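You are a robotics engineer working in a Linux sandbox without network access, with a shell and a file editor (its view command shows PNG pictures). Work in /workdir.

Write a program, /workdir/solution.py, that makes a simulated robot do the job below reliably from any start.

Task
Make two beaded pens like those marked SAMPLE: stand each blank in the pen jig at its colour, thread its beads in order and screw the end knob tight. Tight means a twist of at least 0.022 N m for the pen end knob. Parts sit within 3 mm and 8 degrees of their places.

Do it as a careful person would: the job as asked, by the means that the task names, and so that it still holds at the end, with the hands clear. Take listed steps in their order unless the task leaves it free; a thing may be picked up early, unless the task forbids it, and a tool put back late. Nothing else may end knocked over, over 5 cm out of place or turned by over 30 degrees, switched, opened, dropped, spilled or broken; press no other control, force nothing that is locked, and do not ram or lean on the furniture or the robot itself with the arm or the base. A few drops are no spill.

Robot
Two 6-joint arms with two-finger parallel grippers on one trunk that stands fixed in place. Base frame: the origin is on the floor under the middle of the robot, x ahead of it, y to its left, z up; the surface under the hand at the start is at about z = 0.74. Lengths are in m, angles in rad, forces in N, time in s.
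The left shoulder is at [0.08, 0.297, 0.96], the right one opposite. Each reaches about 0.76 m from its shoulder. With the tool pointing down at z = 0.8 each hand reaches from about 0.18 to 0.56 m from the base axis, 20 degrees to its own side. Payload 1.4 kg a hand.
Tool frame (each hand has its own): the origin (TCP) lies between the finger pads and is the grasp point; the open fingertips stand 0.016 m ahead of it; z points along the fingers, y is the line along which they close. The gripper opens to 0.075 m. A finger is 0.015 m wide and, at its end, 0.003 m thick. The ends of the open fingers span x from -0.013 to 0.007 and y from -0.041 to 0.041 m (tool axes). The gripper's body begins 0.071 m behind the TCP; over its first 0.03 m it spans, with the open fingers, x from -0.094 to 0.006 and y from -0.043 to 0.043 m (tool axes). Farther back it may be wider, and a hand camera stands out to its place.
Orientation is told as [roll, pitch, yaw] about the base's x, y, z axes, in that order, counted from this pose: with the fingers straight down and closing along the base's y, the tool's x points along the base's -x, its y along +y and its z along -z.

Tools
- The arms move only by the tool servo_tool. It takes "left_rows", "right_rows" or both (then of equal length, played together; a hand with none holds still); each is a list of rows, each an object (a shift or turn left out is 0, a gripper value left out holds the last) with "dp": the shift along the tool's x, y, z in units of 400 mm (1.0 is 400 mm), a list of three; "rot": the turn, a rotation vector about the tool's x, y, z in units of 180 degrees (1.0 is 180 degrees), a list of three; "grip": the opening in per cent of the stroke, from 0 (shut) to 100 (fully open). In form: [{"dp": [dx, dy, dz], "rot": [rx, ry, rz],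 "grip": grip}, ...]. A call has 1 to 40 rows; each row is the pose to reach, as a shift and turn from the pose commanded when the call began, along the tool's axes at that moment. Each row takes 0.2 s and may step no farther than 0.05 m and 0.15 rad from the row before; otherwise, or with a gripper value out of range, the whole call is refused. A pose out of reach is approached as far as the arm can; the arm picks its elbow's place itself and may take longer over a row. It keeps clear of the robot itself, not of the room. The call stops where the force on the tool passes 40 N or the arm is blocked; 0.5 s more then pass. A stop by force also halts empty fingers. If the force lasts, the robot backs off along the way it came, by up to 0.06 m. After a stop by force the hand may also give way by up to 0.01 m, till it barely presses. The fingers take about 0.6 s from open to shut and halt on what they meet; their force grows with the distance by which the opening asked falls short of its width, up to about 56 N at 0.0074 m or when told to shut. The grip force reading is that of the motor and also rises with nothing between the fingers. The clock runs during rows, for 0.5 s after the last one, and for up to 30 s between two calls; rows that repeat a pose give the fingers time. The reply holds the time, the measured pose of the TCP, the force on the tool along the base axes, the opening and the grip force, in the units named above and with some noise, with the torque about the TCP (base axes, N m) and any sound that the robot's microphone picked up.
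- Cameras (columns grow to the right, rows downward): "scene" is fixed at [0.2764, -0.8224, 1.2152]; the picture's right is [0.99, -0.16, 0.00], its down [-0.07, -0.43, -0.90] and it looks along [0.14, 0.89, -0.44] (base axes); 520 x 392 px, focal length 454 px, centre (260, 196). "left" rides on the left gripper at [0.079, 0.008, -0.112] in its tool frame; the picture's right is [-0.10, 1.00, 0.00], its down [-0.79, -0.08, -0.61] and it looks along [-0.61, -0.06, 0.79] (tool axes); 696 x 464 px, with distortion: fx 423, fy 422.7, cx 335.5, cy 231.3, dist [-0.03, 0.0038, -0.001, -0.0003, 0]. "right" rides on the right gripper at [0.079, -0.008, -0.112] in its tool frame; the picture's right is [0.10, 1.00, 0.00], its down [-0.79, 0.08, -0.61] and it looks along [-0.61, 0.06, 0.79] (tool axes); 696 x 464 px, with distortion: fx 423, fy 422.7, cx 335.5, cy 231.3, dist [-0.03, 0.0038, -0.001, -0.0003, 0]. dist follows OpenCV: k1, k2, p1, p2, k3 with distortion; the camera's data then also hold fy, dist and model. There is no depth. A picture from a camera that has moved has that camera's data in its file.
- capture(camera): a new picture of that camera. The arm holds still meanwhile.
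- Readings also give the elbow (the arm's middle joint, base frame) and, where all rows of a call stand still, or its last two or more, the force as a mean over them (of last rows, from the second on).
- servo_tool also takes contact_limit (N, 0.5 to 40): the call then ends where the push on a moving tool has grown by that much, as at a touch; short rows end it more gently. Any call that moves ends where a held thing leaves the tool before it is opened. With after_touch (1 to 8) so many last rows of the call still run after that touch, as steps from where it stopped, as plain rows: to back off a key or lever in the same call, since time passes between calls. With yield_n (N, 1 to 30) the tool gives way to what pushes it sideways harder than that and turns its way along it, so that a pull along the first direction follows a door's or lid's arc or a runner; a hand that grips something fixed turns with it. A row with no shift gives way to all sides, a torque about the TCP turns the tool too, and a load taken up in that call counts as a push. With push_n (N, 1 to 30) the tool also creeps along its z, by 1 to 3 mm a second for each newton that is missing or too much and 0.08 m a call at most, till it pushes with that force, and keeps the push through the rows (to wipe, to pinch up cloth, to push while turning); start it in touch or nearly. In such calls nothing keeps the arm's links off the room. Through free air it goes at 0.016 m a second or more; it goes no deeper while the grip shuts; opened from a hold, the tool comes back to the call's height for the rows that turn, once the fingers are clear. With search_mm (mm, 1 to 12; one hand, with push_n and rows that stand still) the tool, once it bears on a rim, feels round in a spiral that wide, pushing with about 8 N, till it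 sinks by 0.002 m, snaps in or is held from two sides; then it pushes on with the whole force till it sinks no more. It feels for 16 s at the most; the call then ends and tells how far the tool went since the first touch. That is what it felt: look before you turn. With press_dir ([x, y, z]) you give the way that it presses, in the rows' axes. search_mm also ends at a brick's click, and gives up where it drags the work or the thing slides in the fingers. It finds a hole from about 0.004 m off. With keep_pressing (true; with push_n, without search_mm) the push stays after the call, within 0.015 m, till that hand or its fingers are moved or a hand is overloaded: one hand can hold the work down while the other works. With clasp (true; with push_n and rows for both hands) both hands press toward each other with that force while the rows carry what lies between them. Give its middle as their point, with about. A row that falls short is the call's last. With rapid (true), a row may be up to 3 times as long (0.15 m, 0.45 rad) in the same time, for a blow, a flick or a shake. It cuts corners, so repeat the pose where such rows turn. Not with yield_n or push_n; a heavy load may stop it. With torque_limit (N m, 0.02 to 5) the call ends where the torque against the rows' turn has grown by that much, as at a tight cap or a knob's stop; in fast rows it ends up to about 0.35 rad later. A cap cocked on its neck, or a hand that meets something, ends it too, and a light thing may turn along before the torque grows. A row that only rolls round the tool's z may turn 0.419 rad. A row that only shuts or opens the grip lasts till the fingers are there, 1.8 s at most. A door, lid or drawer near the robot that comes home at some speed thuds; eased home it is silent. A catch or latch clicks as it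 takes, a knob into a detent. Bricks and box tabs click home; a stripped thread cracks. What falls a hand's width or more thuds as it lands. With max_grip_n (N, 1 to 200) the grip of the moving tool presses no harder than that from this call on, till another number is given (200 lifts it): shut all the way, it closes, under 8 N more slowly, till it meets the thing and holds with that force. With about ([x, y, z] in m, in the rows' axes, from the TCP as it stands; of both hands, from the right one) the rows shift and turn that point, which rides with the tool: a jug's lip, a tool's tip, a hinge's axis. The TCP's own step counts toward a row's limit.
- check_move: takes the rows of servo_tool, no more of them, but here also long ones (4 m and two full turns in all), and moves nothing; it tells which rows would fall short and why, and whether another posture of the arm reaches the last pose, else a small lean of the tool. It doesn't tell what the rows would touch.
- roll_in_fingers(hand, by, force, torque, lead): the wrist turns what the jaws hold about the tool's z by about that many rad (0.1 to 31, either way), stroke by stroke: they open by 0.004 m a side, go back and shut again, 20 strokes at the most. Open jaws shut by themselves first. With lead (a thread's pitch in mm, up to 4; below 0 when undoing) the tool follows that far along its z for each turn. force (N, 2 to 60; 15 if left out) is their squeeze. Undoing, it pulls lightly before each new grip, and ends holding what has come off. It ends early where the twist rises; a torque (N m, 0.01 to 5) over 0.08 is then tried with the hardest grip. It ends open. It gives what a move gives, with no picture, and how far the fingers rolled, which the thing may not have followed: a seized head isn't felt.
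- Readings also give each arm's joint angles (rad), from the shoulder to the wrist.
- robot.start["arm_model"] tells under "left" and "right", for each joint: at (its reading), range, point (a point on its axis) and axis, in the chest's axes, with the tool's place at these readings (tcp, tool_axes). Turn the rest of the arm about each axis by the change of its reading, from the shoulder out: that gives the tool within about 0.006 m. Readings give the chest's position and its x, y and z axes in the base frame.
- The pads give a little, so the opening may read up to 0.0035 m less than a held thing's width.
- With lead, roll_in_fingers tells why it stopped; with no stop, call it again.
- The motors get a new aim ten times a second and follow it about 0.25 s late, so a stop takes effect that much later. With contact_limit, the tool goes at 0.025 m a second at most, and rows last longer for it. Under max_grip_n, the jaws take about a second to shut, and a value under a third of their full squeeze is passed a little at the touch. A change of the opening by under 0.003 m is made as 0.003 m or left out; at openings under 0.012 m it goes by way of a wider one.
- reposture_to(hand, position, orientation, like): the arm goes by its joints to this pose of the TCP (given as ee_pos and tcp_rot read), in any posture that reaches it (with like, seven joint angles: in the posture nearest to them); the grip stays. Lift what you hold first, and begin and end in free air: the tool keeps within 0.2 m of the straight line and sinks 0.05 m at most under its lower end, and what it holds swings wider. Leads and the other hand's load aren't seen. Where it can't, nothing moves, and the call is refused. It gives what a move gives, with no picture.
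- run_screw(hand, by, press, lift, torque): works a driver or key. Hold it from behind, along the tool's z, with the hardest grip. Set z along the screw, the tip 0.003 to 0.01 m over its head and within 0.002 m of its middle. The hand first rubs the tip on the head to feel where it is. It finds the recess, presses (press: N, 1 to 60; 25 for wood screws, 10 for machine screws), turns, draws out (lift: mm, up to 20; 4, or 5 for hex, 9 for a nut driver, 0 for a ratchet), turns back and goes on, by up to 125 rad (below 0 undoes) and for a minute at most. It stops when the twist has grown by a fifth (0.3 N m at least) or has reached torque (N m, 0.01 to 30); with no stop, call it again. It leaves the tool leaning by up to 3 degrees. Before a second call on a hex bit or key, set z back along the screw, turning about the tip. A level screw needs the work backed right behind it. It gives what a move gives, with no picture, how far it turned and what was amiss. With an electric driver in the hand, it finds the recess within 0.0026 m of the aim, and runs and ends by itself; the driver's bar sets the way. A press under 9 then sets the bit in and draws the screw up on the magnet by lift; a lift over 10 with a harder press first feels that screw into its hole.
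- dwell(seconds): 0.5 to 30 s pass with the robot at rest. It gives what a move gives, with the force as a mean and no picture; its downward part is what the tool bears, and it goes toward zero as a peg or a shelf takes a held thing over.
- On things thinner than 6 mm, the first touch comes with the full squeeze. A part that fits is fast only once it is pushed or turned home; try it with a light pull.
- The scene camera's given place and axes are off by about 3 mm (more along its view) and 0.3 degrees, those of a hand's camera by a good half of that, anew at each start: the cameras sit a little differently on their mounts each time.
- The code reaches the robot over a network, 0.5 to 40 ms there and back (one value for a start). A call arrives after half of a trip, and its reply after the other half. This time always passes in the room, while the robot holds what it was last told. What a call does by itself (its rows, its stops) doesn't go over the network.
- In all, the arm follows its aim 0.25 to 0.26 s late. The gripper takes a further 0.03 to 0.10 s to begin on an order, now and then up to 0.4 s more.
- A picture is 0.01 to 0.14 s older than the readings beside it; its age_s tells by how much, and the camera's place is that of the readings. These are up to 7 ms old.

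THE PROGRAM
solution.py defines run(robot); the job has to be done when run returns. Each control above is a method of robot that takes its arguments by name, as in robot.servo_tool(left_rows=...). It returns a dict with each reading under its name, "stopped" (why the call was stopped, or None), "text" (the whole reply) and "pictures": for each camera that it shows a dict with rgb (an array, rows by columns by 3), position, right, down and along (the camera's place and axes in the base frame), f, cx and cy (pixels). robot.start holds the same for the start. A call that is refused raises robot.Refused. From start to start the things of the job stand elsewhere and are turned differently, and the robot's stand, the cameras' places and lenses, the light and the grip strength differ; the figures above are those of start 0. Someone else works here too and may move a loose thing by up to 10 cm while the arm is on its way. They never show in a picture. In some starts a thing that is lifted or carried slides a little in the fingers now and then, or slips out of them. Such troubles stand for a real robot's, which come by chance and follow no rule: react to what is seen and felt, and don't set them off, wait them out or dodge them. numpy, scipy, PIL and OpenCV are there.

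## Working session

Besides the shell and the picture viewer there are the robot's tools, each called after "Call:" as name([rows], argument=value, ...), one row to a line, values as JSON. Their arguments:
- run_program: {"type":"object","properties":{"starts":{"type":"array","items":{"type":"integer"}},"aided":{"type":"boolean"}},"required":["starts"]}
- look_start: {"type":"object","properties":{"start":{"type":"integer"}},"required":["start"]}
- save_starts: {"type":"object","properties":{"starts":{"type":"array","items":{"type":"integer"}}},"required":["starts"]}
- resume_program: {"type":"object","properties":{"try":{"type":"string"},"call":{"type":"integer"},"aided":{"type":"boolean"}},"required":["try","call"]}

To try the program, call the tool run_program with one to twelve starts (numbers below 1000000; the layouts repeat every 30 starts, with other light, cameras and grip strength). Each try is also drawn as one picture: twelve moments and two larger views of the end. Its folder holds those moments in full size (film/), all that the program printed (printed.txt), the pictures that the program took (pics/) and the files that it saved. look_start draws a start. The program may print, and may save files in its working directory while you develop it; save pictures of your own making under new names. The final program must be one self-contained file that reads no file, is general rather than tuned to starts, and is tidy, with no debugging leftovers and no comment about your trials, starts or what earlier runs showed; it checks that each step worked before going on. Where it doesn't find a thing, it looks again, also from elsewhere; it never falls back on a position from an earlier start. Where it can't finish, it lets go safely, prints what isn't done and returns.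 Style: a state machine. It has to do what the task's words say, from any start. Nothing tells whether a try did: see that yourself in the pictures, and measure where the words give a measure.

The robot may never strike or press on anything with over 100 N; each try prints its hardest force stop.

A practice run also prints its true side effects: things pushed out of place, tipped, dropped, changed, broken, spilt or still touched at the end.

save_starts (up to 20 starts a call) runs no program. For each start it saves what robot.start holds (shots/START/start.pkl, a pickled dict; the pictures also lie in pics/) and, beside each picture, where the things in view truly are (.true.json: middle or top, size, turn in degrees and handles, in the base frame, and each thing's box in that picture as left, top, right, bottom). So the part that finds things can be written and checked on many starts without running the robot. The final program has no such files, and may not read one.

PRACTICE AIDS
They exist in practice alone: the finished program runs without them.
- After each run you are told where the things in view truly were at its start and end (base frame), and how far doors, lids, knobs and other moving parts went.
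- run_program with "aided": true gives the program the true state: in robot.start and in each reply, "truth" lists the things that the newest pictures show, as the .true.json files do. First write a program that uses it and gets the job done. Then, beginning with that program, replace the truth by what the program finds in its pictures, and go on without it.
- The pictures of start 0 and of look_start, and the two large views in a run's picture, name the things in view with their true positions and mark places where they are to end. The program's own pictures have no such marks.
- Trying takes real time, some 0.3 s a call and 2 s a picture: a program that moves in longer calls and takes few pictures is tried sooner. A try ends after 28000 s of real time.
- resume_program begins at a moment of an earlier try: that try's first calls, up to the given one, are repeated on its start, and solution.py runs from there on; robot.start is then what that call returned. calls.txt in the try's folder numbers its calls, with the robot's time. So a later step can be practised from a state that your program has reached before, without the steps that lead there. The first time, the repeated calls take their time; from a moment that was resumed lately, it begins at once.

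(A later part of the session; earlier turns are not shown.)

```bash
cd /workdir && ls -la . dev src 2>/dev/null; ls dev/src 2>/dev/null; cat dev/build.sh; wc -l src/*.py dev/src/*.py 2>/dev/null
```

```text
.:
total 40
drwxr-xr-x  9 agent agent 4096 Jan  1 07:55 .
drwxr-xr-x 22 root  root  4096 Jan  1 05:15 ..
drwxr-xr-x  3 agent agent 4096 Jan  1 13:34 dev
drwxr-xr-x  2 agent agent 4096 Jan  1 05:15 pics
drwxr-xr-x 34 agent agent 4096 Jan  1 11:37 runs
drwxr-xr-x 32 agent agent 4096 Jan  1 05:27 shots
-rw-r--r--  1 agent agent 1695 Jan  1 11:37 solution.py
drwxr-xr-x  2 agent agent 4096 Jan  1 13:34 src
drwxr-xr-x  3 agent agent 4096 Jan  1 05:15 start0
drwxr-xr-x  2 agent agent 4096 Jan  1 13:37 tmp

dev:
total 144
drwxr-xr-x 3 agent agent  4096 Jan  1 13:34 .
drwxr-xr-x 9 agent agent  4096 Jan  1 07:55 ..
drwxr-xr-x 2 agent agent  4096 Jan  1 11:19 __pycache__
-rw-r--r-- 1 agent agent  3196 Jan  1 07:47 base.py
-rwxr-xr-x 1 agent agent    52 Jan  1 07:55 build.sh
-rw-r--r-- 1 agent agent   556 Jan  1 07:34 crop.py
-rw-r--r-- 1 agent agent  2564 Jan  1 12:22 data.py
-rw-r--r-- 1 agent agent  4093 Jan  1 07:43 kfit.py
-rw-r--r-- 1 agent agent   613 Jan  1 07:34 mont.py
-rw-r--r-- 1 agent agent 78758 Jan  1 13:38 pens.py
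-rw-r--r-- 1 agent agent  5404 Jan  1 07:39 sfm.py
-rw-r--r-- 1 agent agent  1653 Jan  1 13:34 tplan.py
-rw-r--r-- 1 agent agent  2359 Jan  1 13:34 tscene.py
-rw-r--r-- 1 agent agent  8691 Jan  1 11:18 xp.py

src:
total 104
drwxr-xr-x 2 agent agent  4096 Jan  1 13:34 .
drwxr-xr-x 9 agent agent  4096 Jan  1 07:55 ..
-rw-r--r-- 1 agent agent   777 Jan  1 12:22 00_head.py
-rw-r--r-- 1 agent agent  2415 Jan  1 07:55 10_geom.py
-rw-r--r-- 1 agent agent 10004 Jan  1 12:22 20_arm.py
-rw-r--r-- 1 agent agent 14485 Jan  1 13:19 30_rig.py
-rw-r--r-- 1 agent agent  7414 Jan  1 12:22 40_calib.py
-rw-r--r-- 1 agent agent 14269 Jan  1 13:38 50_parts.py
-rw-r--r-- 1 agent agent 16919 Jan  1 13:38 60_scene.py
-rw-r--r-- 1 agent agent 12475 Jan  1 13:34 70_plan.py
#!/bin/bash
cd /workdir; cat src/*.py > dev/pens.py
   28 src/00_head.py
  100 src/10_geom.py
  211 src/20_arm.py
  281 src/30_rig.py
  122 src/40_calib.py
  263 src/50_parts.py
  313 src/60_scene.py
  225 src/70_plan.py
 1543 total
```

```bash
cd /workdir && cat src/00_head.py src/10_geom.py src/20_arm.py
```

```text
"""Make two beaded pens: stand the blanks in the jig, thread the beads, screw the knobs on.

The arms calibrate themselves from their own pictures, find every part by fitting
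its shape to what the cameras show, and line parts up with the rod while one hand
holds the part and the other hand's camera watches from the side.
"""
import dataclasses
import itertools
import math
from dataclasses import dataclass

import cv2
import numpy as np
from scipy import ndimage
from scipy.sparse.csgraph import shortest_path
from scipy.spatial.distance import cdist
from scipy.spatial.transform import Rotation

MM = 1e-3
DEG = math.pi / 180
UP = np.array([0.0, 0.0, 1.0])
TABLE = 0.74


class Setback(Exception):
    """A step did not work out and has to be tried again or given up."""


# ---------------------------------------------------------------- geometry

def rot_x(a):
    c, s = math.cos(a), math.sin(a)
    return np.array([[1, 0, 0], [0, c, -s], [0, s, c]])


def rot_y(a):
    c, s = math.cos(a), math.sin(a)
    return np.array([[c, 0, s], [0, 1, 0], [-s, 0, c]])


def rot_z(a):
    c, s = math.cos(a), math.sin(a)
    return np.array([[c, -s, 0], [s, c, 0], [0, 0, 1]])


def rot_exp(vector):
    return cv2.Rodrigues(np.asarray(vector, float))[0]


def rot_log(matrix):
    return Rotation.from_matrix(matrix).as_rotvec()


def norm(v):
    return np.linalg.norm(v, axis=-1)


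def unit(v):
    v = np.asarray(v, float)
    return v / np.maximum(norm(v), 1e-12)[..., None]


def angle_between(a, b):
    return math.acos(np.clip(unit(a) @ unit(b), -1, 1))


def swing(a, b):
    """The smallest rotation that takes direction a to direction b."""
    axis = np.cross(a, b)
    if norm(axis) < 1e-9:
        axis = np.cross(a, [0.3, 0.5, 0.8])
    return rot_exp(unit(axis) * angle_between(a, b))


def wrap(a):
    return (a + math.pi) % (2 * math.pi) - math.pi


def level(v):
    return np.array([v[0], v[1], 0.0])


def heading(v):
    return math.atan2(v[1], v[0])


def intersect(origins, directions):
    """The point nearest to a bundle of rays."""
    d = unit(directions)
    across = np.eye(3) - d[:, :, None] * d[:, None, :]
    return np.linalg.solve(across.sum(0) + 1e-9 * np.eye(3), np.einsum('nij,nj->i', across, origins))


@dataclass
class Pose:
    p: np.ndarray
    R: np.ndarray

    def __matmul__(self, other):
        return Pose(self.p + self.R @ other.p, self.R @ other.R)

    def inverse(self):
        return Pose(-self.R.T @ self.p, self.R.T)

    def apply(self, points):
        return np.asarray(points) @ self.R.T + self.p

    def local(self, points):
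        return (np.asarray(points) - self.p) @ self.R

    def shifted(self, shift):
        return Pose(self.p + shift, self.R)

    def turned(self, R, about):
        return Pose(about + R @ (self.p - about), R @ self.R)

    def toward(self, other, t):
        return Pose(self.p + t * (other.p - self.p), self.R @ rot_exp(t * rot_log(self.R.T @ other.R)))


FINGERS_DOWN = np.diag([-1.0, 1.0, -1.0])


def attitude(yaw, pitch, roll=0.0):
    """Tool axes for fingers that point down, raised by pitch toward the heading yaw."""
    return rot_z(yaw) @ rot_y(-pitch) @ rot_x(roll) @ FINGERS_DOWN


# ---------------------------------------------------------------- arm model

JOINT_LOW = np.array([-2.583, -1.536, 0.26, -1.536, 0.035, -2.059])
JOINT_HIGH = np.array([3.019, 2.059, 3.054, 1.536, 3.107, 2.059])
UPPER_ARM = 0.264
FOREARM = np.array([-0.06, 0.0, 0.245])
WRIST_LINK = 0.074
WRIST_TO_TCP = np.array([0.044, 0.0, 0.1663])
JOINT_SAG = np.array([0.0, 0.04, 0.04, 0.45, 0.55, 0.0]) * DEG      # per N m of gravity load
JOINT_PLAY = np.array([0.11, 0.0, 0.0, 0.09, 0.09, 0.0]) * DEG
CAMERA_TURN = {'left': [-0.49604, -0.54753, 1.60175], 'right': [-0.53352, -0.48400, 1.41570]}
FULL_GAP = 0.075
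FINGER_TIP = 0.0153
# Sections through a finger in tool axes: z, x of the back edge, x of the front edge, thickness.
FINGER_SECTIONS = np.array([[FINGER_TIP, -0.0058, 0.006, 0.0028], [-0.011, -0.0262, 0.006, 0.0073],
                            [-0.035, -0.050, 0.007, 0.022], [-0.052, -0.094, 0.007, 0.035],
                            [-0.062, -0.094, 0.007, 0.035]])


def finger_corners(gap, sign, first=0, last=None):
    return np.array([[x, sign * (gap / 2 + y), z] for z, back, front, thick in FINGER_SECTIONS[first:last]
                     for x in (back, front) for y in (0, thick)])


def finger_spheres():
    """Spheres (x, y from the pad, z, radius) that fill one finger."""
    spheres = []
    for z in (0.0141, 0.0115, 0.0085, 0.005, 0.001, -0.0035, -0.009, -0.015, -0.022, -0.031, -0.042, -0.054):
        back, front, thick = (np.interp(-z, -FINGER_SECTIONS[:, 0], FINGER_SECTIONS[:, i]) for i in (1, 2, 3))
        radius = min(thick / 2, 0.009)
        count = math.ceil((front - back - 2 * radius) / (1.8 * radius)) + 1
        for x in np.linspace(back + radius, front - radius, count):
            spheres += [(x, y, z, radius) for y in {radius, thick - radius}]
    return np.array(spheres)


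FINGER_SPHERES = finger_spheres()
BODY_SPHERES = np.array([(x, y, -0.075, 0.016) for x in (-0.08, -0.055, -0.03, -0.005) for y in (-0.035, 0, 0.035)]
                        + [(-0.044, 0, z, 0.032) for z in (-0.11, -0.14, -0.17)]
                        + [(x, 0, -0.12, 0.01) for x in (0.0, 0.02, 0.04, 0.06)])


class Hand:
    """One arm: its kinematics, its calibration and what it was last told and last read."""

    def __init__(self, name, chest):
        self.name = name
        self.side = 1 if name == 'left' else -1
        self.base = np.array([0.06, 0.3 * self.side, 0.0]) + chest
        self.tool_at_zero = np.array([[1.0, 0, 0], [0, 0, -self.side], [0, self.side, 0]])
        self.mount = Pose(np.array([0.079, 0.0078 * self.side, -0.1124]), rot_exp(CAMERA_TURN[name]))
        self.offsets = np.zeros(6)      # true minus read zero of each joint
        self.shift = np.zeros(3)        # true minus read place of the whole arm
        self.gain = np.ones(3)          # takes the colour cast out of its camera's pictures
        self.lag = 0.0          # the side of its play on which the first joint rests
        self.told = None        # commanded joint angles
        self.read = None        # joint angles that the motors report
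        self.gap = FULL_GAP
        self.rest = self.solve(Pose(np.array([0.29, 0.33 * self.side, 1.0]), attitude(0, 0.3)))
        self.load = np.zeros((0, 4))    # spheres, in tool axes, around what the fingers hold

    def chain(self, q):
        """The tool pose, and a point on and the direction of each joint's axis."""
        plane = rot_z(-self.side * q[0])
        link = plane @ rot_y(q[1] + q[2] + q[3])
        shoulder = self.base + 0.02 * plane[:, 0]
        elbow = shoulder + plane @ rot_y(q[1])[:, 2] * UPPER_ARM
        knuckle = elbow + plane @ rot_y(q[1] + q[2]) @ FOREARM
        wrist = knuckle + link[:, 2] * WRIST_LINK
        flange = link @ rot_x(-self.side * q[4])
        R = flange @ rot_y(q[5]) @ self.tool_at_zero
        points = np.array([self.base, shoulder, elbow, knuckle, wrist, wrist])
        axes = np.array([-self.side * UP, *[plane[:, 1]] * 3, -self.side * link[:, 0], flange[:, 1]])
        return Pose(wrist + R @ WRIST_TO_TCP, R), points, axes

    def solve(self, pose):
        """Joint angles of the ideal arm for a tool pose; None out of reach."""
        wrist = pose.p - pose.R @ WRIST_TO_TCP - self.base
        azimuth = heading(wrist)
        R = rot_z(-azimuth) @ pose.R
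        yaw = math.acos(min(1.0, max(-1.0, -self.side * R[1, 2])))
        pitch = (math.atan2(R[0, 2], R[2, 2]) + 1) % (2 * math.pi) - 1
        out = math.hypot(wrist[0], wrist[1]) - 0.02 - WRIST_LINK * math.sin(pitch)
        high = wrist[2] - WRIST_LINK * math.cos(pitch)
        forearm = math.hypot(FOREARM[0], FOREARM[2])
        cosine = (out ** 2 + high ** 2 - UPPER_ARM ** 2 - forearm ** 2) / (2 * UPPER_ARM * forearm)
        if abs(cosine) > 1:
            return None
        bend = math.acos(cosine)
        shoulder = math.atan2(out, high) - math.atan2(forearm * math.sin(bend), UPPER_ARM + forearm * cosine)
        elbow = bend - math.atan2(FOREARM[0], FOREARM[2])
        rest = (rot_y(pitch) @ rot_x(-self.side * yaw)).T @ R @ self.tool_at_zero.T
        return np.array([-self.side * azimuth, shoulder, elbow, pitch - shoulder - elbow, yaw,
                         math.atan2(rest[0, 2], rest[0, 0])])

    def error(self, q):
        """True minus read joint angles: the zero offsets and the give under gravity."""
        tool, points, axes = self.chain(q)
        masses = np.array([1.3, 1.0, 0.45, 1.1])
        centres = np.array([points[1:3].mean(0), points[2:4].mean(0), points[3:5].mean(0),
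                            points[4] + 0.058 * tool.R[:, 2]])
        load = np.zeros(6)
        for j in range(1, 5):
            lever = masses[j - 1:] @ (centres[j - 1:] - points[j])
            load[j] = 9.81 * (axes[j, 1] * lever[0] - axes[j, 0] * lever[1])
        return self.offsets + JOINT_SAG * load + JOINT_PLAY * np.tanh(load / 0.05)

    def true_joints(self, q, lag=0.0):
        true = q + self.error(q)
        true[0] -= lag * JOINT_PLAY[0]
        return true

    def pose_at(self, q, lag=0.0):
        return self.chain(self.true_joints(q, lag))[0].shifted(self.shift)

    @property
    def pose(self):
        return self.pose_at(self.read, self.lag)

    @property
    def aim(self):
        return self.pose_at(self.told)

    def joints_for(self, pose, margin=0.03):
        """The joint angles to command so that the tool truly gets there; None out of reach."""
        q = self.solve(pose.shifted(-self.shift))
        if q is None:
            return None
        q = q - self.error(q)
        return q if self.freedom(q) > margin else None

    @staticmethod
    def freedom(q):
        return min((q - JOINT_LOW).min(), (JOINT_HIGH - q).min())

    def tool_spheres(self, gap):
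        fingers = [(FINGER_SPHERES + [0, gap / 2, 0, 0]) * [1, sign, 1, 1] for sign in (-1, 1)]
        camera = np.r_[self.mount.apply([0, 0, -0.012]), 0.018]
        return np.vstack([*fingers, BODY_SPHERES, camera, self.load])

    def spheres(self, q, gap):
        """Spheres (x, y, z, radius) around fingers, gripper, camera and arm at commanded angles q."""
        tool, points, axes = self.chain(self.true_joints(q))
        local = self.tool_spheres(gap)
        motor = -self.side * axes[4]
        links = [(*(points[4] + d * motor), 0.037) for d in (0.045, 0.07)]
        for a, b, count, radius in ((4, 3, 3, 0.04), (3, 2, 8, 0.045), (2, 1, 6, 0.05)):
            links += [(*point, radius) for point in np.linspace(points[a], points[b], count)[1:]]
        return np.vstack([np.c_[tool.apply(local[:, :3]), local[:, 3]], links]) + np.r_[self.shift, 0]


@dataclass
class Solid:
    """An upright box, grown sideways by a radius; with no length and width it is a cylinder."""
    x: float
    y: float
    low: float
    high: float
    radius: float = 0.0
    length: float = 0.0
    width: float = 0.0
    yaw: float = 0.0

    @classmethod
    def around(cls, points):
        (x, y), (length, width), degrees = cv2.minAreaRect(np.float32(points[:, :2]))
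        return cls(x, y, points[:, 2].min(), points[:, 2].max(), 0.0, length, width, degrees * DEG)

    @property
    def frame(self):
        return Pose(np.array([self.x, self.y, (self.low + self.high) / 2]), rot_z(self.yaw))

    @property
    def halves(self):
        return np.array([self.length / 2 + self.radius, self.width / 2 + self.radius, (self.high - self.low) / 2])

    @property
    def corners(self):
        return self.frame.apply(np.array(list(itertools.product((-1, 1), repeat=3))) * self.halves)

    def may_hide(self, point, eye):
        """False where the point and the eye lie outside the same face."""
        a, b = self.frame.local([point, eye])
        return not ((np.minimum(abs(a), abs(b)) > self.halves) & (a * b > 0)).any()


class Space:
    """The table and the solids on it."""

    def __init__(self, solids=()):
        rows = [(s.x, s.y, s.low, s.high, s.radius, s.length / 2, s.width / 2, s.yaw) for s in solids]
        self.solids = np.array(rows).reshape(-1, 8)

    def distances(self, spheres):
        """How far each sphere is from each solid."""
        x, y, low, high, radius, length, width, yaw = self.solids.T
        dx, dy, z = spheres[:, :1] - x, spheres[:, 1:2] - y, spheres[:, 2:3]
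        along, across = abs(dx * np.cos(yaw) + dy * np.sin(yaw)) - length, abs(dy * np.cos(yaw) - dx * np.sin(yaw)) - width
        side = np.hypot(np.maximum(along, 0), np.maximum(across, 0)) + np.minimum(np.maximum(along, across), 0) - radius
        over = np.maximum(z - high, low - z)
        return np.hypot(np.maximum(side, 0), np.maximum(over, 0)) + np.minimum(np.maximum(side, over), 0) - spheres[:, 3:]

    def clearance(self, spheres, table=True):
        floor = (spheres[:, 2] - spheres[:, 3]).min() - TABLE if table else 1.0
        return min(floor, self.distances(spheres).min(initial=1.0))


def separation(a, b):
    """The smallest gap between two sets of spheres."""
    return (cdist(a[:, :3], b[:, :3]) - a[:, 3:] - b[:, 3]).min()
```

```bash
cd /workdir && cat src/30_rig.py src/40_calib.py
```

```text
# ---------------------------------------------------------------- pictures and motion

class View:
    """A picture, the pose of its camera and where the hands were."""

    def __init__(self, picture, name, hands):
        self.name = name
        self.rgb = np.asarray(picture['rgb'])
        self.focal = np.array([picture['f'], picture.get('fy', picture['f'])])
        self.centre = np.array([picture['cx'], picture['cy']])
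        self.dist = np.array(picture.get('dist', np.zeros(5)), float)
        axes = Rotation.from_matrix(np.array([picture[k] for k in ('right', 'down', 'along')]).T).as_matrix()
        self.camera = Pose(np.array(picture['position'], float), axes)
        self.arms = {h.name: (h.read.copy(), h.lag, h.gap) for h in hands}
        self.tools = {}
        self.place(hands)

    def place(self, hands):
        """Work out the true poses of the tools and of the camera from the calibration."""
        for hand in hands:
            q, lag, gap = self.arms[hand.name]
            self.tools[hand.name] = (hand.pose_at(q, lag), gap)
            if hand.name == self.name:
                self.camera = self.tools[hand.name][0] @ hand.mount
                self.gain = hand.gain

    def balanced(self):
        """The picture with the colour cast taken out, so that the table is a grey of 100."""
        return np.minimum(self.rgb * self.gain.astype(np.float32), np.float32(255 * self.gain.min()))

    def project(self, points):
        local = self.camera.local(points)
        xy = np.clip(local[..., :2] / np.maximum(local[..., 2:], 5 * MM), -2, 2)
        x, y = xy[..., 0], xy[..., 1]
        k1, k2, p1, p2, _ = self.dist
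        r2 = x * x + y * y
        radial = 1 + k1 * r2 + k2 * r2 * r2
        bent = np.stack([x * radial + 2 * p1 * x * y + p2 * (r2 + 2 * x * x),
                         y * radial + p1 * (r2 + 2 * y * y) + 2 * p2 * x * y], -1)
        return bent * self.focal + self.centre

    def sight(self, pixels):
        """Unit directions of pixels in the camera's axes."""
        pixels = np.asarray(pixels, float)
        xy = cv2.undistortPoints(((pixels - self.centre) / self.focal).reshape(-1, 1, 2), np.eye(3), self.dist)
        xy = xy.reshape(pixels.shape)
        return unit(np.concatenate([xy, np.ones_like(xy[..., :1])], -1))

    def rays(self, pixels):
        return self.sight(pixels) @ self.camera.R.T

    def at_height(self, pixels, z):
        rays = self.rays(pixels)
        return self.camera.p + rays * ((z - self.camera.p[2]) / np.minimum(rays[..., 2:], -1e-3))

    def scale(self, point):
        """Pixels per metre at a point."""
        return self.focal[0] / max(self.camera.local(point)[2], 0.01)

    def inside(self, pixels, border=0):
        size = np.array(self.rgb.shape[1::-1])
        return ((pixels >= border) & (pixels <= size - 1 - border)).all(-1)

    def mask(self, solids, grow=0):
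        """The pixels that these convex solids, each given by its corners, cover."""
        mask = np.zeros(self.rgb.shape[:2], np.uint8)
        for corners in solids:
            if (self.camera.local(corners)[:, 2] > 0.01).all():
                hull = cv2.convexHull(self.project(corners).astype(np.float32))
                cv2.fillConvexPoly(mask, np.int32(np.round(hull * 16)), 1, shift=4)
        if grow:
            mask = cv2.dilate(mask, cv2.getStructuringElement(cv2.MORPH_ELLIPSE, (2 * grow + 1,) * 2))
        return mask > 0

    def cover(self, grow=0, behind=None):
        """The pixels that the grippers hide, but for the finger (hand's name, side) that is behind."""
        solids = []
        for name, (tool, gap) in self.tools.items():
            own = [finger_corners(gap, sign, i, i + 2) for sign in (-1, 1) if (name, sign) != behind
                   for i in range(len(FINGER_SECTIONS) - 1)]
            own.append(np.array(list(itertools.product((-0.094, 0.009), (-0.05, 0.05), (-0.06, -0.09)))))
            if name != self.name:
                own.append(np.array(list(itertools.product((-0.075, -0.013), (-0.03, 0.03), (-0.09, -0.24)))))
            solids += [tool.apply(corners) for corners in own]
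        return self.mask(solids, grow)

    def table_colour(self):
        """The usual colour of the table in this picture; None where it shows too little of it."""
        pixels = np.moveaxis(np.mgrid[4:self.rgb.shape[1]:8, 4:self.rgb.shape[0]:8], 0, -1).reshape(-1, 2)
        x, y, _ = self.at_height(pixels, TABLE).T
        pixels = pixels[(x > 0.24) & (x < 0.74) & (abs(y) < 0.55) & ~self.cover(6)[pixels[:, 1], pixels[:, 0]]]
        return np.median(self.rgb[pixels[:, 1], pixels[:, 0]], 0) + 0.5 if len(pixels) > 100 else None


class Rig:
    """Sends joint paths to the robot as tool rows and keeps track of its readings."""

    def __init__(self, robot):
        self.robot = robot
        chest = np.array([0.0, 0.0, round(robot.start['chest position'][2], 2)])
        self.hands = [Hand('left', chest), Hand('right', chest)]
        self.left, self.right = self.hands
        self.note(robot.start)
        for hand in self.hands:
            hand.told = hand.read.copy()

    def other(self, hand):
        return self.right if hand is self.left else self.left

    def note(self, reply):
        self.reply = reply
        for hand in self.hands:
            R = Rotation.from_euler('xyz', reply[f'{hand.name}_tcp_rot']).as_matrix() @ FINGERS_DOWN
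            pose = Pose(np.array(reply[f'{hand.name}_ee_pos'], float), R)
            q = np.array(reply[f'{hand.name}_joint angles'], float)[[0, 1, 3, 4, 5, 6]]
            tool, points, axes = hand.chain(q)
            jacobian = np.vstack([np.cross(axes, tool.p - points).T / 0.15, axes.T / 0.7, np.eye(6)])
            q += np.linalg.lstsq(jacobian, np.r_[(pose.p - tool.p) / 0.15, rot_log(R @ tool.R.T) / 0.7, np.zeros(6)],
                                 rcond=None)[0]
            if hand.read is not None:
                hand.lag = float(np.clip(hand.lag + (q[0] - hand.read[0]) / JOINT_PLAY[0], -1, 1))
            hand.read = q
            hand.gap = reply[f'{hand.name}_finger_gap']

    def look(self, name):
        return View(self.robot.capture(camera=name)['pictures'][name], name, self.hands)

    def send(self, paths, gaps=None, **options):
        """Play joint paths of equal length, one row a waypoint. Returns why the robot stopped, if it did."""
        length = len(next(iter(paths.values())))
        for first in range(0, length, 40):
            rows = {}
            for hand, path in paths.items():
                origin = hand.chain(hand.told)[0].inverse()
                steps = [origin @ hand.chain(q)[0] for q in path[first:first + 40]]
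                grip = {'grip': float(np.clip(100 * gaps[hand] / FULL_GAP, 0, 100))} if gaps and hand in gaps else {}
                rows[f'{hand.name}_rows'] = [{'dp': (s.p / 0.4).tolist(), 'rot': (rot_log(s.R) / math.pi).tolist(), **grip}
                                             for s in steps]
            self.note(self.robot.servo_tool(**rows, **options))
            stopped = self.reply['stopped']
            for hand, path in paths.items():
                played = [hand.told] + path[first:first + 40]
                if not stopped:
                    hand.told = played[-1].copy()
                else:
                    hand.told = hand.read.copy() if 'measured' in stopped else self.progress(hand, played)
            if stopped:
                return stopped
        return None

    @staticmethod
    def progress(hand, path):
        """The point of a joint path at which a stopped hand stands."""
        fine = np.concatenate([np.linspace(a, b, 25) for a, b in zip(path, path[1:])])
        here = hand.chain(hand.read)[0].p
        return min(fine, key=lambda q: norm(hand.chain(q)[0].p - here) + 0.01 * norm(q - hand.read))

    @staticmethod
    def sweep(hand, start, end, step=0.035):
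        """Waypoints on the straight joint path, each within a row's reach of the one before."""
        count = 1
        while True:
            path = list(np.linspace(start, end, count + 1))
            tools = [hand.chain(q)[0] for q in path]
            excess = max(max(norm(b.p - a.p) / step, norm(rot_log(a.R.T @ b.R)) / 0.135)
                         for a, b in zip(tools, tools[1:]))
            if excess <= 1:
                return path[1:]
            count = max(count + 1, int(count * excess))

    def move_together(self, targets, gaps=None):
        paths = {hand: self.sweep(hand, hand.told, q) for hand, q in targets.items()}
        length = max(map(len, paths.values()))
        return self.send({hand: list(np.linspace(hand.told, q, length + 1)[1:]) for hand, q in targets.items()}, gaps)

    def route(self, hand, goal, space, gap):
        """Corners of a joint path to goal that keeps clear of the solids and of the other arm; None if there is none."""
        other = self.other(hand)
        theirs = other.spheres(other.told, other.gap)

        def room(q):
            spheres = hand.spheres(q, gap)
            return min(space.clearance(spheres), separation(spheres, theirs) - 0.008)

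        ends = [(hand.pose_at(q), room(q)) for q in (hand.told, goal)]

        def free(a, b):
            for q in self.sweep(hand, a, b, 0.008):
                tcp = hand.pose_at(q).p
                if room(q) < min(0.02, *(left - MM + 0.2 * norm(tcp - end.p) for end, left in ends)):
                    return False
            return True

        corners = [hand.told, goal, hand.rest, hand.solve(Pose(np.array([0.4, 0.25 * hand.side, 1.05]), attitude(0, 0.8)))]
        for (end, _), rise, back in itertools.product(ends, (0, 0.05, 0.12, 0.23), (0, 0.06, 0.14)):
            q = hand.joints_for(end.shifted(rise * UP - back * unit(level(end.p - hand.base))))
            if q is not None and rise + back and room(q) > 0.008:
                corners.append(q)
        places = np.array([np.r_[hand.pose_at(q).p, 0.1 * q] for q in corners])
        cost = cdist(places, places) + 0.05
        checked = set()
        while True:
            before = shortest_path(cost, indices=0, return_predecessors=True)[1]
            if before[1] < 0:
                return None
            way = [1]
            while way[0]:
                way.insert(0, before[way[0]])
            legs = [leg for leg in zip(way, way[1:]) if leg not in checked]
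            blocked = next((leg for leg in legs if not free(corners[leg[0]], corners[leg[1]]) or checked.add(leg)), None)
            if blocked is None:
                return [corners[k] for k in way[1:]]
            cost[blocked] = cost[blocked[::-1]] = np.inf

    def travel(self, hand, goal, space, gap=None):
        corners = self.route(hand, goal, space, max(hand.gap, gap or 0))
        if corners is None:
            raise Setback(f'no free way for the {hand.name} hand')
        path = []
        for start, end in zip([hand.told] + corners, corners):
            path += self.sweep(hand, start, end) + [end]
        stopped = self.send({hand: path}, None if gap is None else {hand: gap})
        if stopped:
            raise Setback(f'the {hand.name} hand was stopped: {stopped}')

    def line(self, hand, start, end, step):
        """Joint waypoints that take the tool straight from one pose to another."""
        count = max(1, math.ceil(max(norm(end.p - start.p) / step, norm(rot_log(start.R.T @ end.R)) / 0.1)))
        path = [hand.joints_for(start.toward(end, t), 0.0) for t in np.linspace(0, 1, count + 1)[1:]]
        if any(q is None for q in path):
            raise Setback(f'out of reach for the {hand.name} hand')
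        return path

    def glide(self, hand, *poses, step=0.01, gap=None, **options):
        path = []
        for start, end in zip((hand.aim,) + poses, poses):
            path += self.line(hand, start, end, step)
        return self.send({hand: path}, None if gap is None else {hand: gap}, **options)

    def settle(self, hand, goal, tolerance, hop=0.016, tries=8):
        """Come down on goal again and again, aiming off by what friction took, till the tool stands there."""
        target, above = hand.joints_for(goal, 0.0), hand.joints_for(goal.shifted(hop * UP), 0.0)
        if target is None or above is None:
            raise Setback(f'out of reach for the {hand.name} hand')
        bias = np.zeros(6)
        for attempt in range(tries):
            path = self.sweep(hand, hand.told, above + bias) + list(np.linspace(above, target, 3) + bias)
            if self.send({hand: path}):
                raise Setback(f'the {hand.name} hand was stopped')
            miss = hand.pose.p - goal.p
            if norm(miss * [1, 1, 0.35]) < tolerance * (1 + 0.15 * attempt):
                break
            bias -= (0.8 if attempt < 2 else 0.5) * (hand.read - target)

    def grip(self, hand, gap, **options):
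        self.send({hand: [hand.told]}, {hand: gap}, **options)

    def viewpoints(self, hand, target, space, merit, ranges, slopes, other_at=None, spare=0.025):
        """Joint angles from which the hand's camera sees target, the best by merit(sight line, range) first."""
        other = self.other(hand)
        theirs = other.spheres(other.told if other_at is None else other_at, other.gap)
        options = []
        for bearing, slope, reach in itertools.product(np.arange(0, 360, 12) * DEG, slopes, ranges):
            sight = attitude(bearing, math.pi / 2 - slope)
            for dip, lean in itertools.product((0.15, -0.08, -0.3), (0, -0.45, 0.45)):
                R = sight @ rot_z(lean) @ rot_y(dip - math.asin(hand.mount.R[0, 2]))
                pose = Pose(target - reach * sight[:, 2] - R @ hand.mount.p, R)
                q = hand.solve(pose)
                if q is not None and hand.freedom(q) > 0.12:
                    worth = merit(sight[:, 2], reach) - 0.1 * abs(lean) - 0.1 * abs(dip) - 0.03 * norm(q - hand.told)
                    options.append((worth, pose, sight[:, 2], reach))
        for _, pose, sight, reach in sorted(options, key=lambda option: -option[0]):
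            q = hand.joints_for(pose)
            if q is None:
                continue
            spheres = hand.spheres(q, FULL_GAP)
            beam = np.array([(*(target - d * sight), 0.004 + 0.03 * d) for d in np.arange(spare, reach, 0.008)])
            if (min(space.clearance(spheres), separation(spheres, theirs) - 0.012) > 0.015
                    and min(space.clearance(beam, False), separation(beam, theirs)) > 0):
                yield q

# ---------------------------------------------------------------- self-calibration

# Survey poses of the left hand, mirrored for the right: x, y, z, yaw, pitch, roll (degrees).
SURVEY = [(0.27, 0.37, 0.92, 10, -22, 0), (0.41, 0.40, 0.93, 15, -8, 0), (0.50, 0.36, 1.00, -10, 12, 8),
          (0.38, 0.42, 0.95, -40, 5, -12), (0.45, 0.24, 0.99, -60, 27, -8), (0.54, 0.19, 1.02, -20, 28, 0),
          (0.45, 0.15, 1.02, -15, 35, 12), (0.41, 0.10, 0.97, 5, 0, -14), (0.34, 0.10, 0.91, -30, -12, 0),
          (0.24, 0.12, 0.91, -20, -18, 5), (0.31, 0.12, 0.86, -30, 25, 10), (0.35, 0.20, 0.88, -75, 20, 0),
          (0.36, 0.17, 0.95, -15, 48, -10), (0.29, 0.29, 0.90, 20, 12, 10)]
ARM_SPREAD = np.r_[np.array([0.45, 0.4, 0.4, 2.5, 1.5, 3.0]) * DEG, [1.0 * MM] * 3]    # joint offsets and shift


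def sample(image, pixels):
    """Bilinear values of a float image at an array of pixel positions."""
    shape = pixels.shape[:-1]
    grid = pixels.reshape(-1, shape[-1], 2).astype(np.float32)
    parts = [cv2.remap(image, grid[i:i + 30000], None, cv2.INTER_LINEAR, borderMode=cv2.BORDER_REPLICATE)
             for i in range(0, len(grid), 30000)]
    return np.concatenate(parts).reshape(shape + image.shape[2:])


def fit_gain(hand, views):
    colours = [colour for colour in (view.table_colour() for view in views) if colour is not None]
    hand.gain = 100 / np.median(colours, 0)


def fit_mount(hand, views):
    """Shift the camera on its mount till the model's fingertips cover those in its pictures."""
    grey = np.mean([np.log(v.rgb.mean(2) + 10) for v in views], 0).astype(np.float32)
    grey = cv2.GaussianBlur(grey, (0, 0), 0.8)
    view = views[0]
    (_, back, front, thick), (z1, back1, front1, thick1) = FINGER_SECTIONS[:2]
    edges = [((back1, 0, z1), (back, 0, FINGER_TIP), 14), ((back, 0, FINGER_TIP), (front, 0, FINGER_TIP), 8),
             ((front, 0, FINGER_TIP), (front, thick, FINGER_TIP), 8),
             ((front, thick, FINGER_TIP), (front1, thick1, z1), 16)]
    tool, gap = view.tools[hand.name]
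    points, normals = [], []
    for sign, (a, b, count) in itertools.product((-1, 1), edges):
        line = (np.linspace(a, b, count + 2)[1:-1] + [0, gap / 2, 0]) * [1, sign, 1]
        along = unit(np.diff(view.project(tool.apply(line[[0, -1]])), axis=0)[0])
        points.append(tool.apply(line))
        normals += [sign * np.array([along[1], -along[0]])] * count
    points, normals = np.vstack(points), np.array(normals)
    best = np.zeros(3)
    for step, reach in ((0.5 * MM, 10), (0.12 * MM, 5)):
        shifts = best + step * np.array(list(itertools.product(range(-reach, reach + 1), repeat=3)))
        pixels = view.project(points - (shifts @ tool.R.T)[:, None])
        contrast = sample(grey, pixels + normals) - sample(grey, pixels - normals)
        best = shifts[np.argmax(np.tanh(contrast / 0.6).mean(1) - 0.002 * (norm(shifts) / MM) ** 2 / 4)]
    hand.mount = hand.mount.shifted(best)


def match_views(views):
    """Pairs of sight lines that show the same feature: first view, second view, and both directions."""
    sift = cv2.SIFT_create(700, contrastThreshold=0.02, enable_precise_upscale=True)
    features = []
    for view in views:
        free = np.uint8(~view.cover(10))
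        points, codes = sift.detectAndCompute(cv2.cvtColor(view.rgb, cv2.COLOR_RGB2GRAY), free)
        keep = [i for i, point in enumerate(points) if point.size < 14]
        features.append((view.sight([points[i].pt for i in keep]), np.sqrt(codes[keep] / codes[keep].sum(1)[:, None]))
                        if len(keep) > 10 else None)
    pairs = []
    for i, j in itertools.combinations([k for k, f in enumerate(features) if f], 2):
        likeness = features[i][1] @ features[j][1].T
        best = likeness.argmax(1)
        second, first = np.sqrt(np.maximum(2 - 2 * np.partition(likeness, -2, axis=1)[:, -2:], 0)).T
        good = np.flatnonzero((first < 0.75 * second) & (first < 0.4) & (likeness.argmax(0)[best] == np.arange(len(best))))
        good = good[np.argsort(first[good])][:60]
        pairs += [(i, j, *features[i][0][k], *features[j][0][best[k]]) for k in good]
    pairs = np.array(pairs).reshape(-1, 8)
    return pairs[:, 0].astype(int), pairs[:, 1].astype(int), pairs[:, 2:5], pairs[:, 5:]


def fit_offsets(hands, views):
    """Find the joints' zero offsets that make all sight lines to common features meet.

    Returns the share of the matches that the fit explains and their number."""
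    i, j, sight_i, sight_j = match_views(views)
    owner = [[hand.name for hand in hands].index(view.name) for view in views]
    wobble = np.array([0.08, 0.04, 0.04, 0.06, 0.06, 0.08]) * DEG
    spread = np.r_[ARM_SPREAD, ARM_SPREAD, np.tile(wobble, len(views))]
    x = np.zeros(len(spread))
    for tolerance in np.r_[np.geomspace(0.08, 0.0015, 18), [0.0015] * 4]:
        places, axes, moves = [], [], np.zeros((len(views), 6, len(x)))
        anchors = []
        for hand, own in zip(hands, (x[:9], x[9:18])):
            # The readings of an arm are nearly true at the spot of the table that lies ahead of its shoulder.
            spot = Pose(np.array([0.48, 0.3 * hand.side, TABLE]), FINGERS_DOWN)
            hand.offsets = own[:6].copy()
            tool, points, joints = hand.chain(hand.true_joints(hand.solve(spot)))
            hand.shift = spot.p - tool.p + own[6:]
            anchors.append(np.c_[-np.cross(joints, tool.p - points).T, np.eye(3)])
        for n, (view, k) in enumerate(zip(views, owner)):
            own = slice(18 + 6 * n, 24 + 6 * n)
            tool, points, joints = hands[k].chain(hands[k].true_joints(*view.arms[view.name][:2]) + x[own])
            camera = tool @ hands[k].mount
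            places.append(camera.p + hands[k].shift)
            axes.append(camera.R)
            moves[n, :, own] = moves[n, :, 9 * k:9 * k + 6] = np.vstack([joints.T, np.cross(joints, camera.p - points).T])
            moves[n, 3:, 9 * k:9 * k + 9] += anchors[k]
        places, axes = np.array(places), np.array(axes)
        a, b = np.einsum('nij,nj->ni', axes[i], sight_i), np.einsum('nij,nj->ni', axes[j], sight_j)
        base = places[j] - places[i]
        normal = np.cross(a, b)
        range_a = (np.cross(base, b) * normal).sum(1) / (norm(normal) ** 2 + 1e-9)
        range_b = (np.cross(base, a) * normal).sum(1) / (norm(normal) ** 2 + 1e-9)
        size = np.hypot(norm(np.cross(base, a)), norm(np.cross(base, b))) + 1e-6
        miss = (base * normal).sum(1) / size
        sound = (np.minimum(range_a, range_b) > 0.06) & (places[i, 2] + range_a * a[:, 2] > TABLE - 0.02 - 3 * tolerance)
        weight = sound / (1 + (miss / tolerance) ** 2) / tolerance
        flat = miss[:, None] / size[:, None]
        by_base = normal - flat * (2 * base - a * (a * base).sum(1)[:, None] - b * (b * base).sum(1)[:, None])
        by_i = np.c_[np.cross(a, np.cross(b, base) + flat * base * (a * base).sum(1)[:, None]), -by_base]
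        by_j = np.c_[np.cross(b, np.cross(base, a) + flat * base * (b * base).sum(1)[:, None]), by_base]
        rows = (np.einsum('nk,nkm->nm', by_i, moves[i]) + np.einsum('nk,nkm->nm', by_j, moves[j])) * (weight / size)[:, None]
        x -= np.linalg.solve(0.3 * rows.T @ rows + np.diag(spread ** -2), 0.3 * rows.T @ (weight * miss) + x / spread ** 2)
    for view in views:
        view.place(hands)
    explained = sound & (abs(miss) < 0.003)
    return explained.mean(), explained.sum()
```

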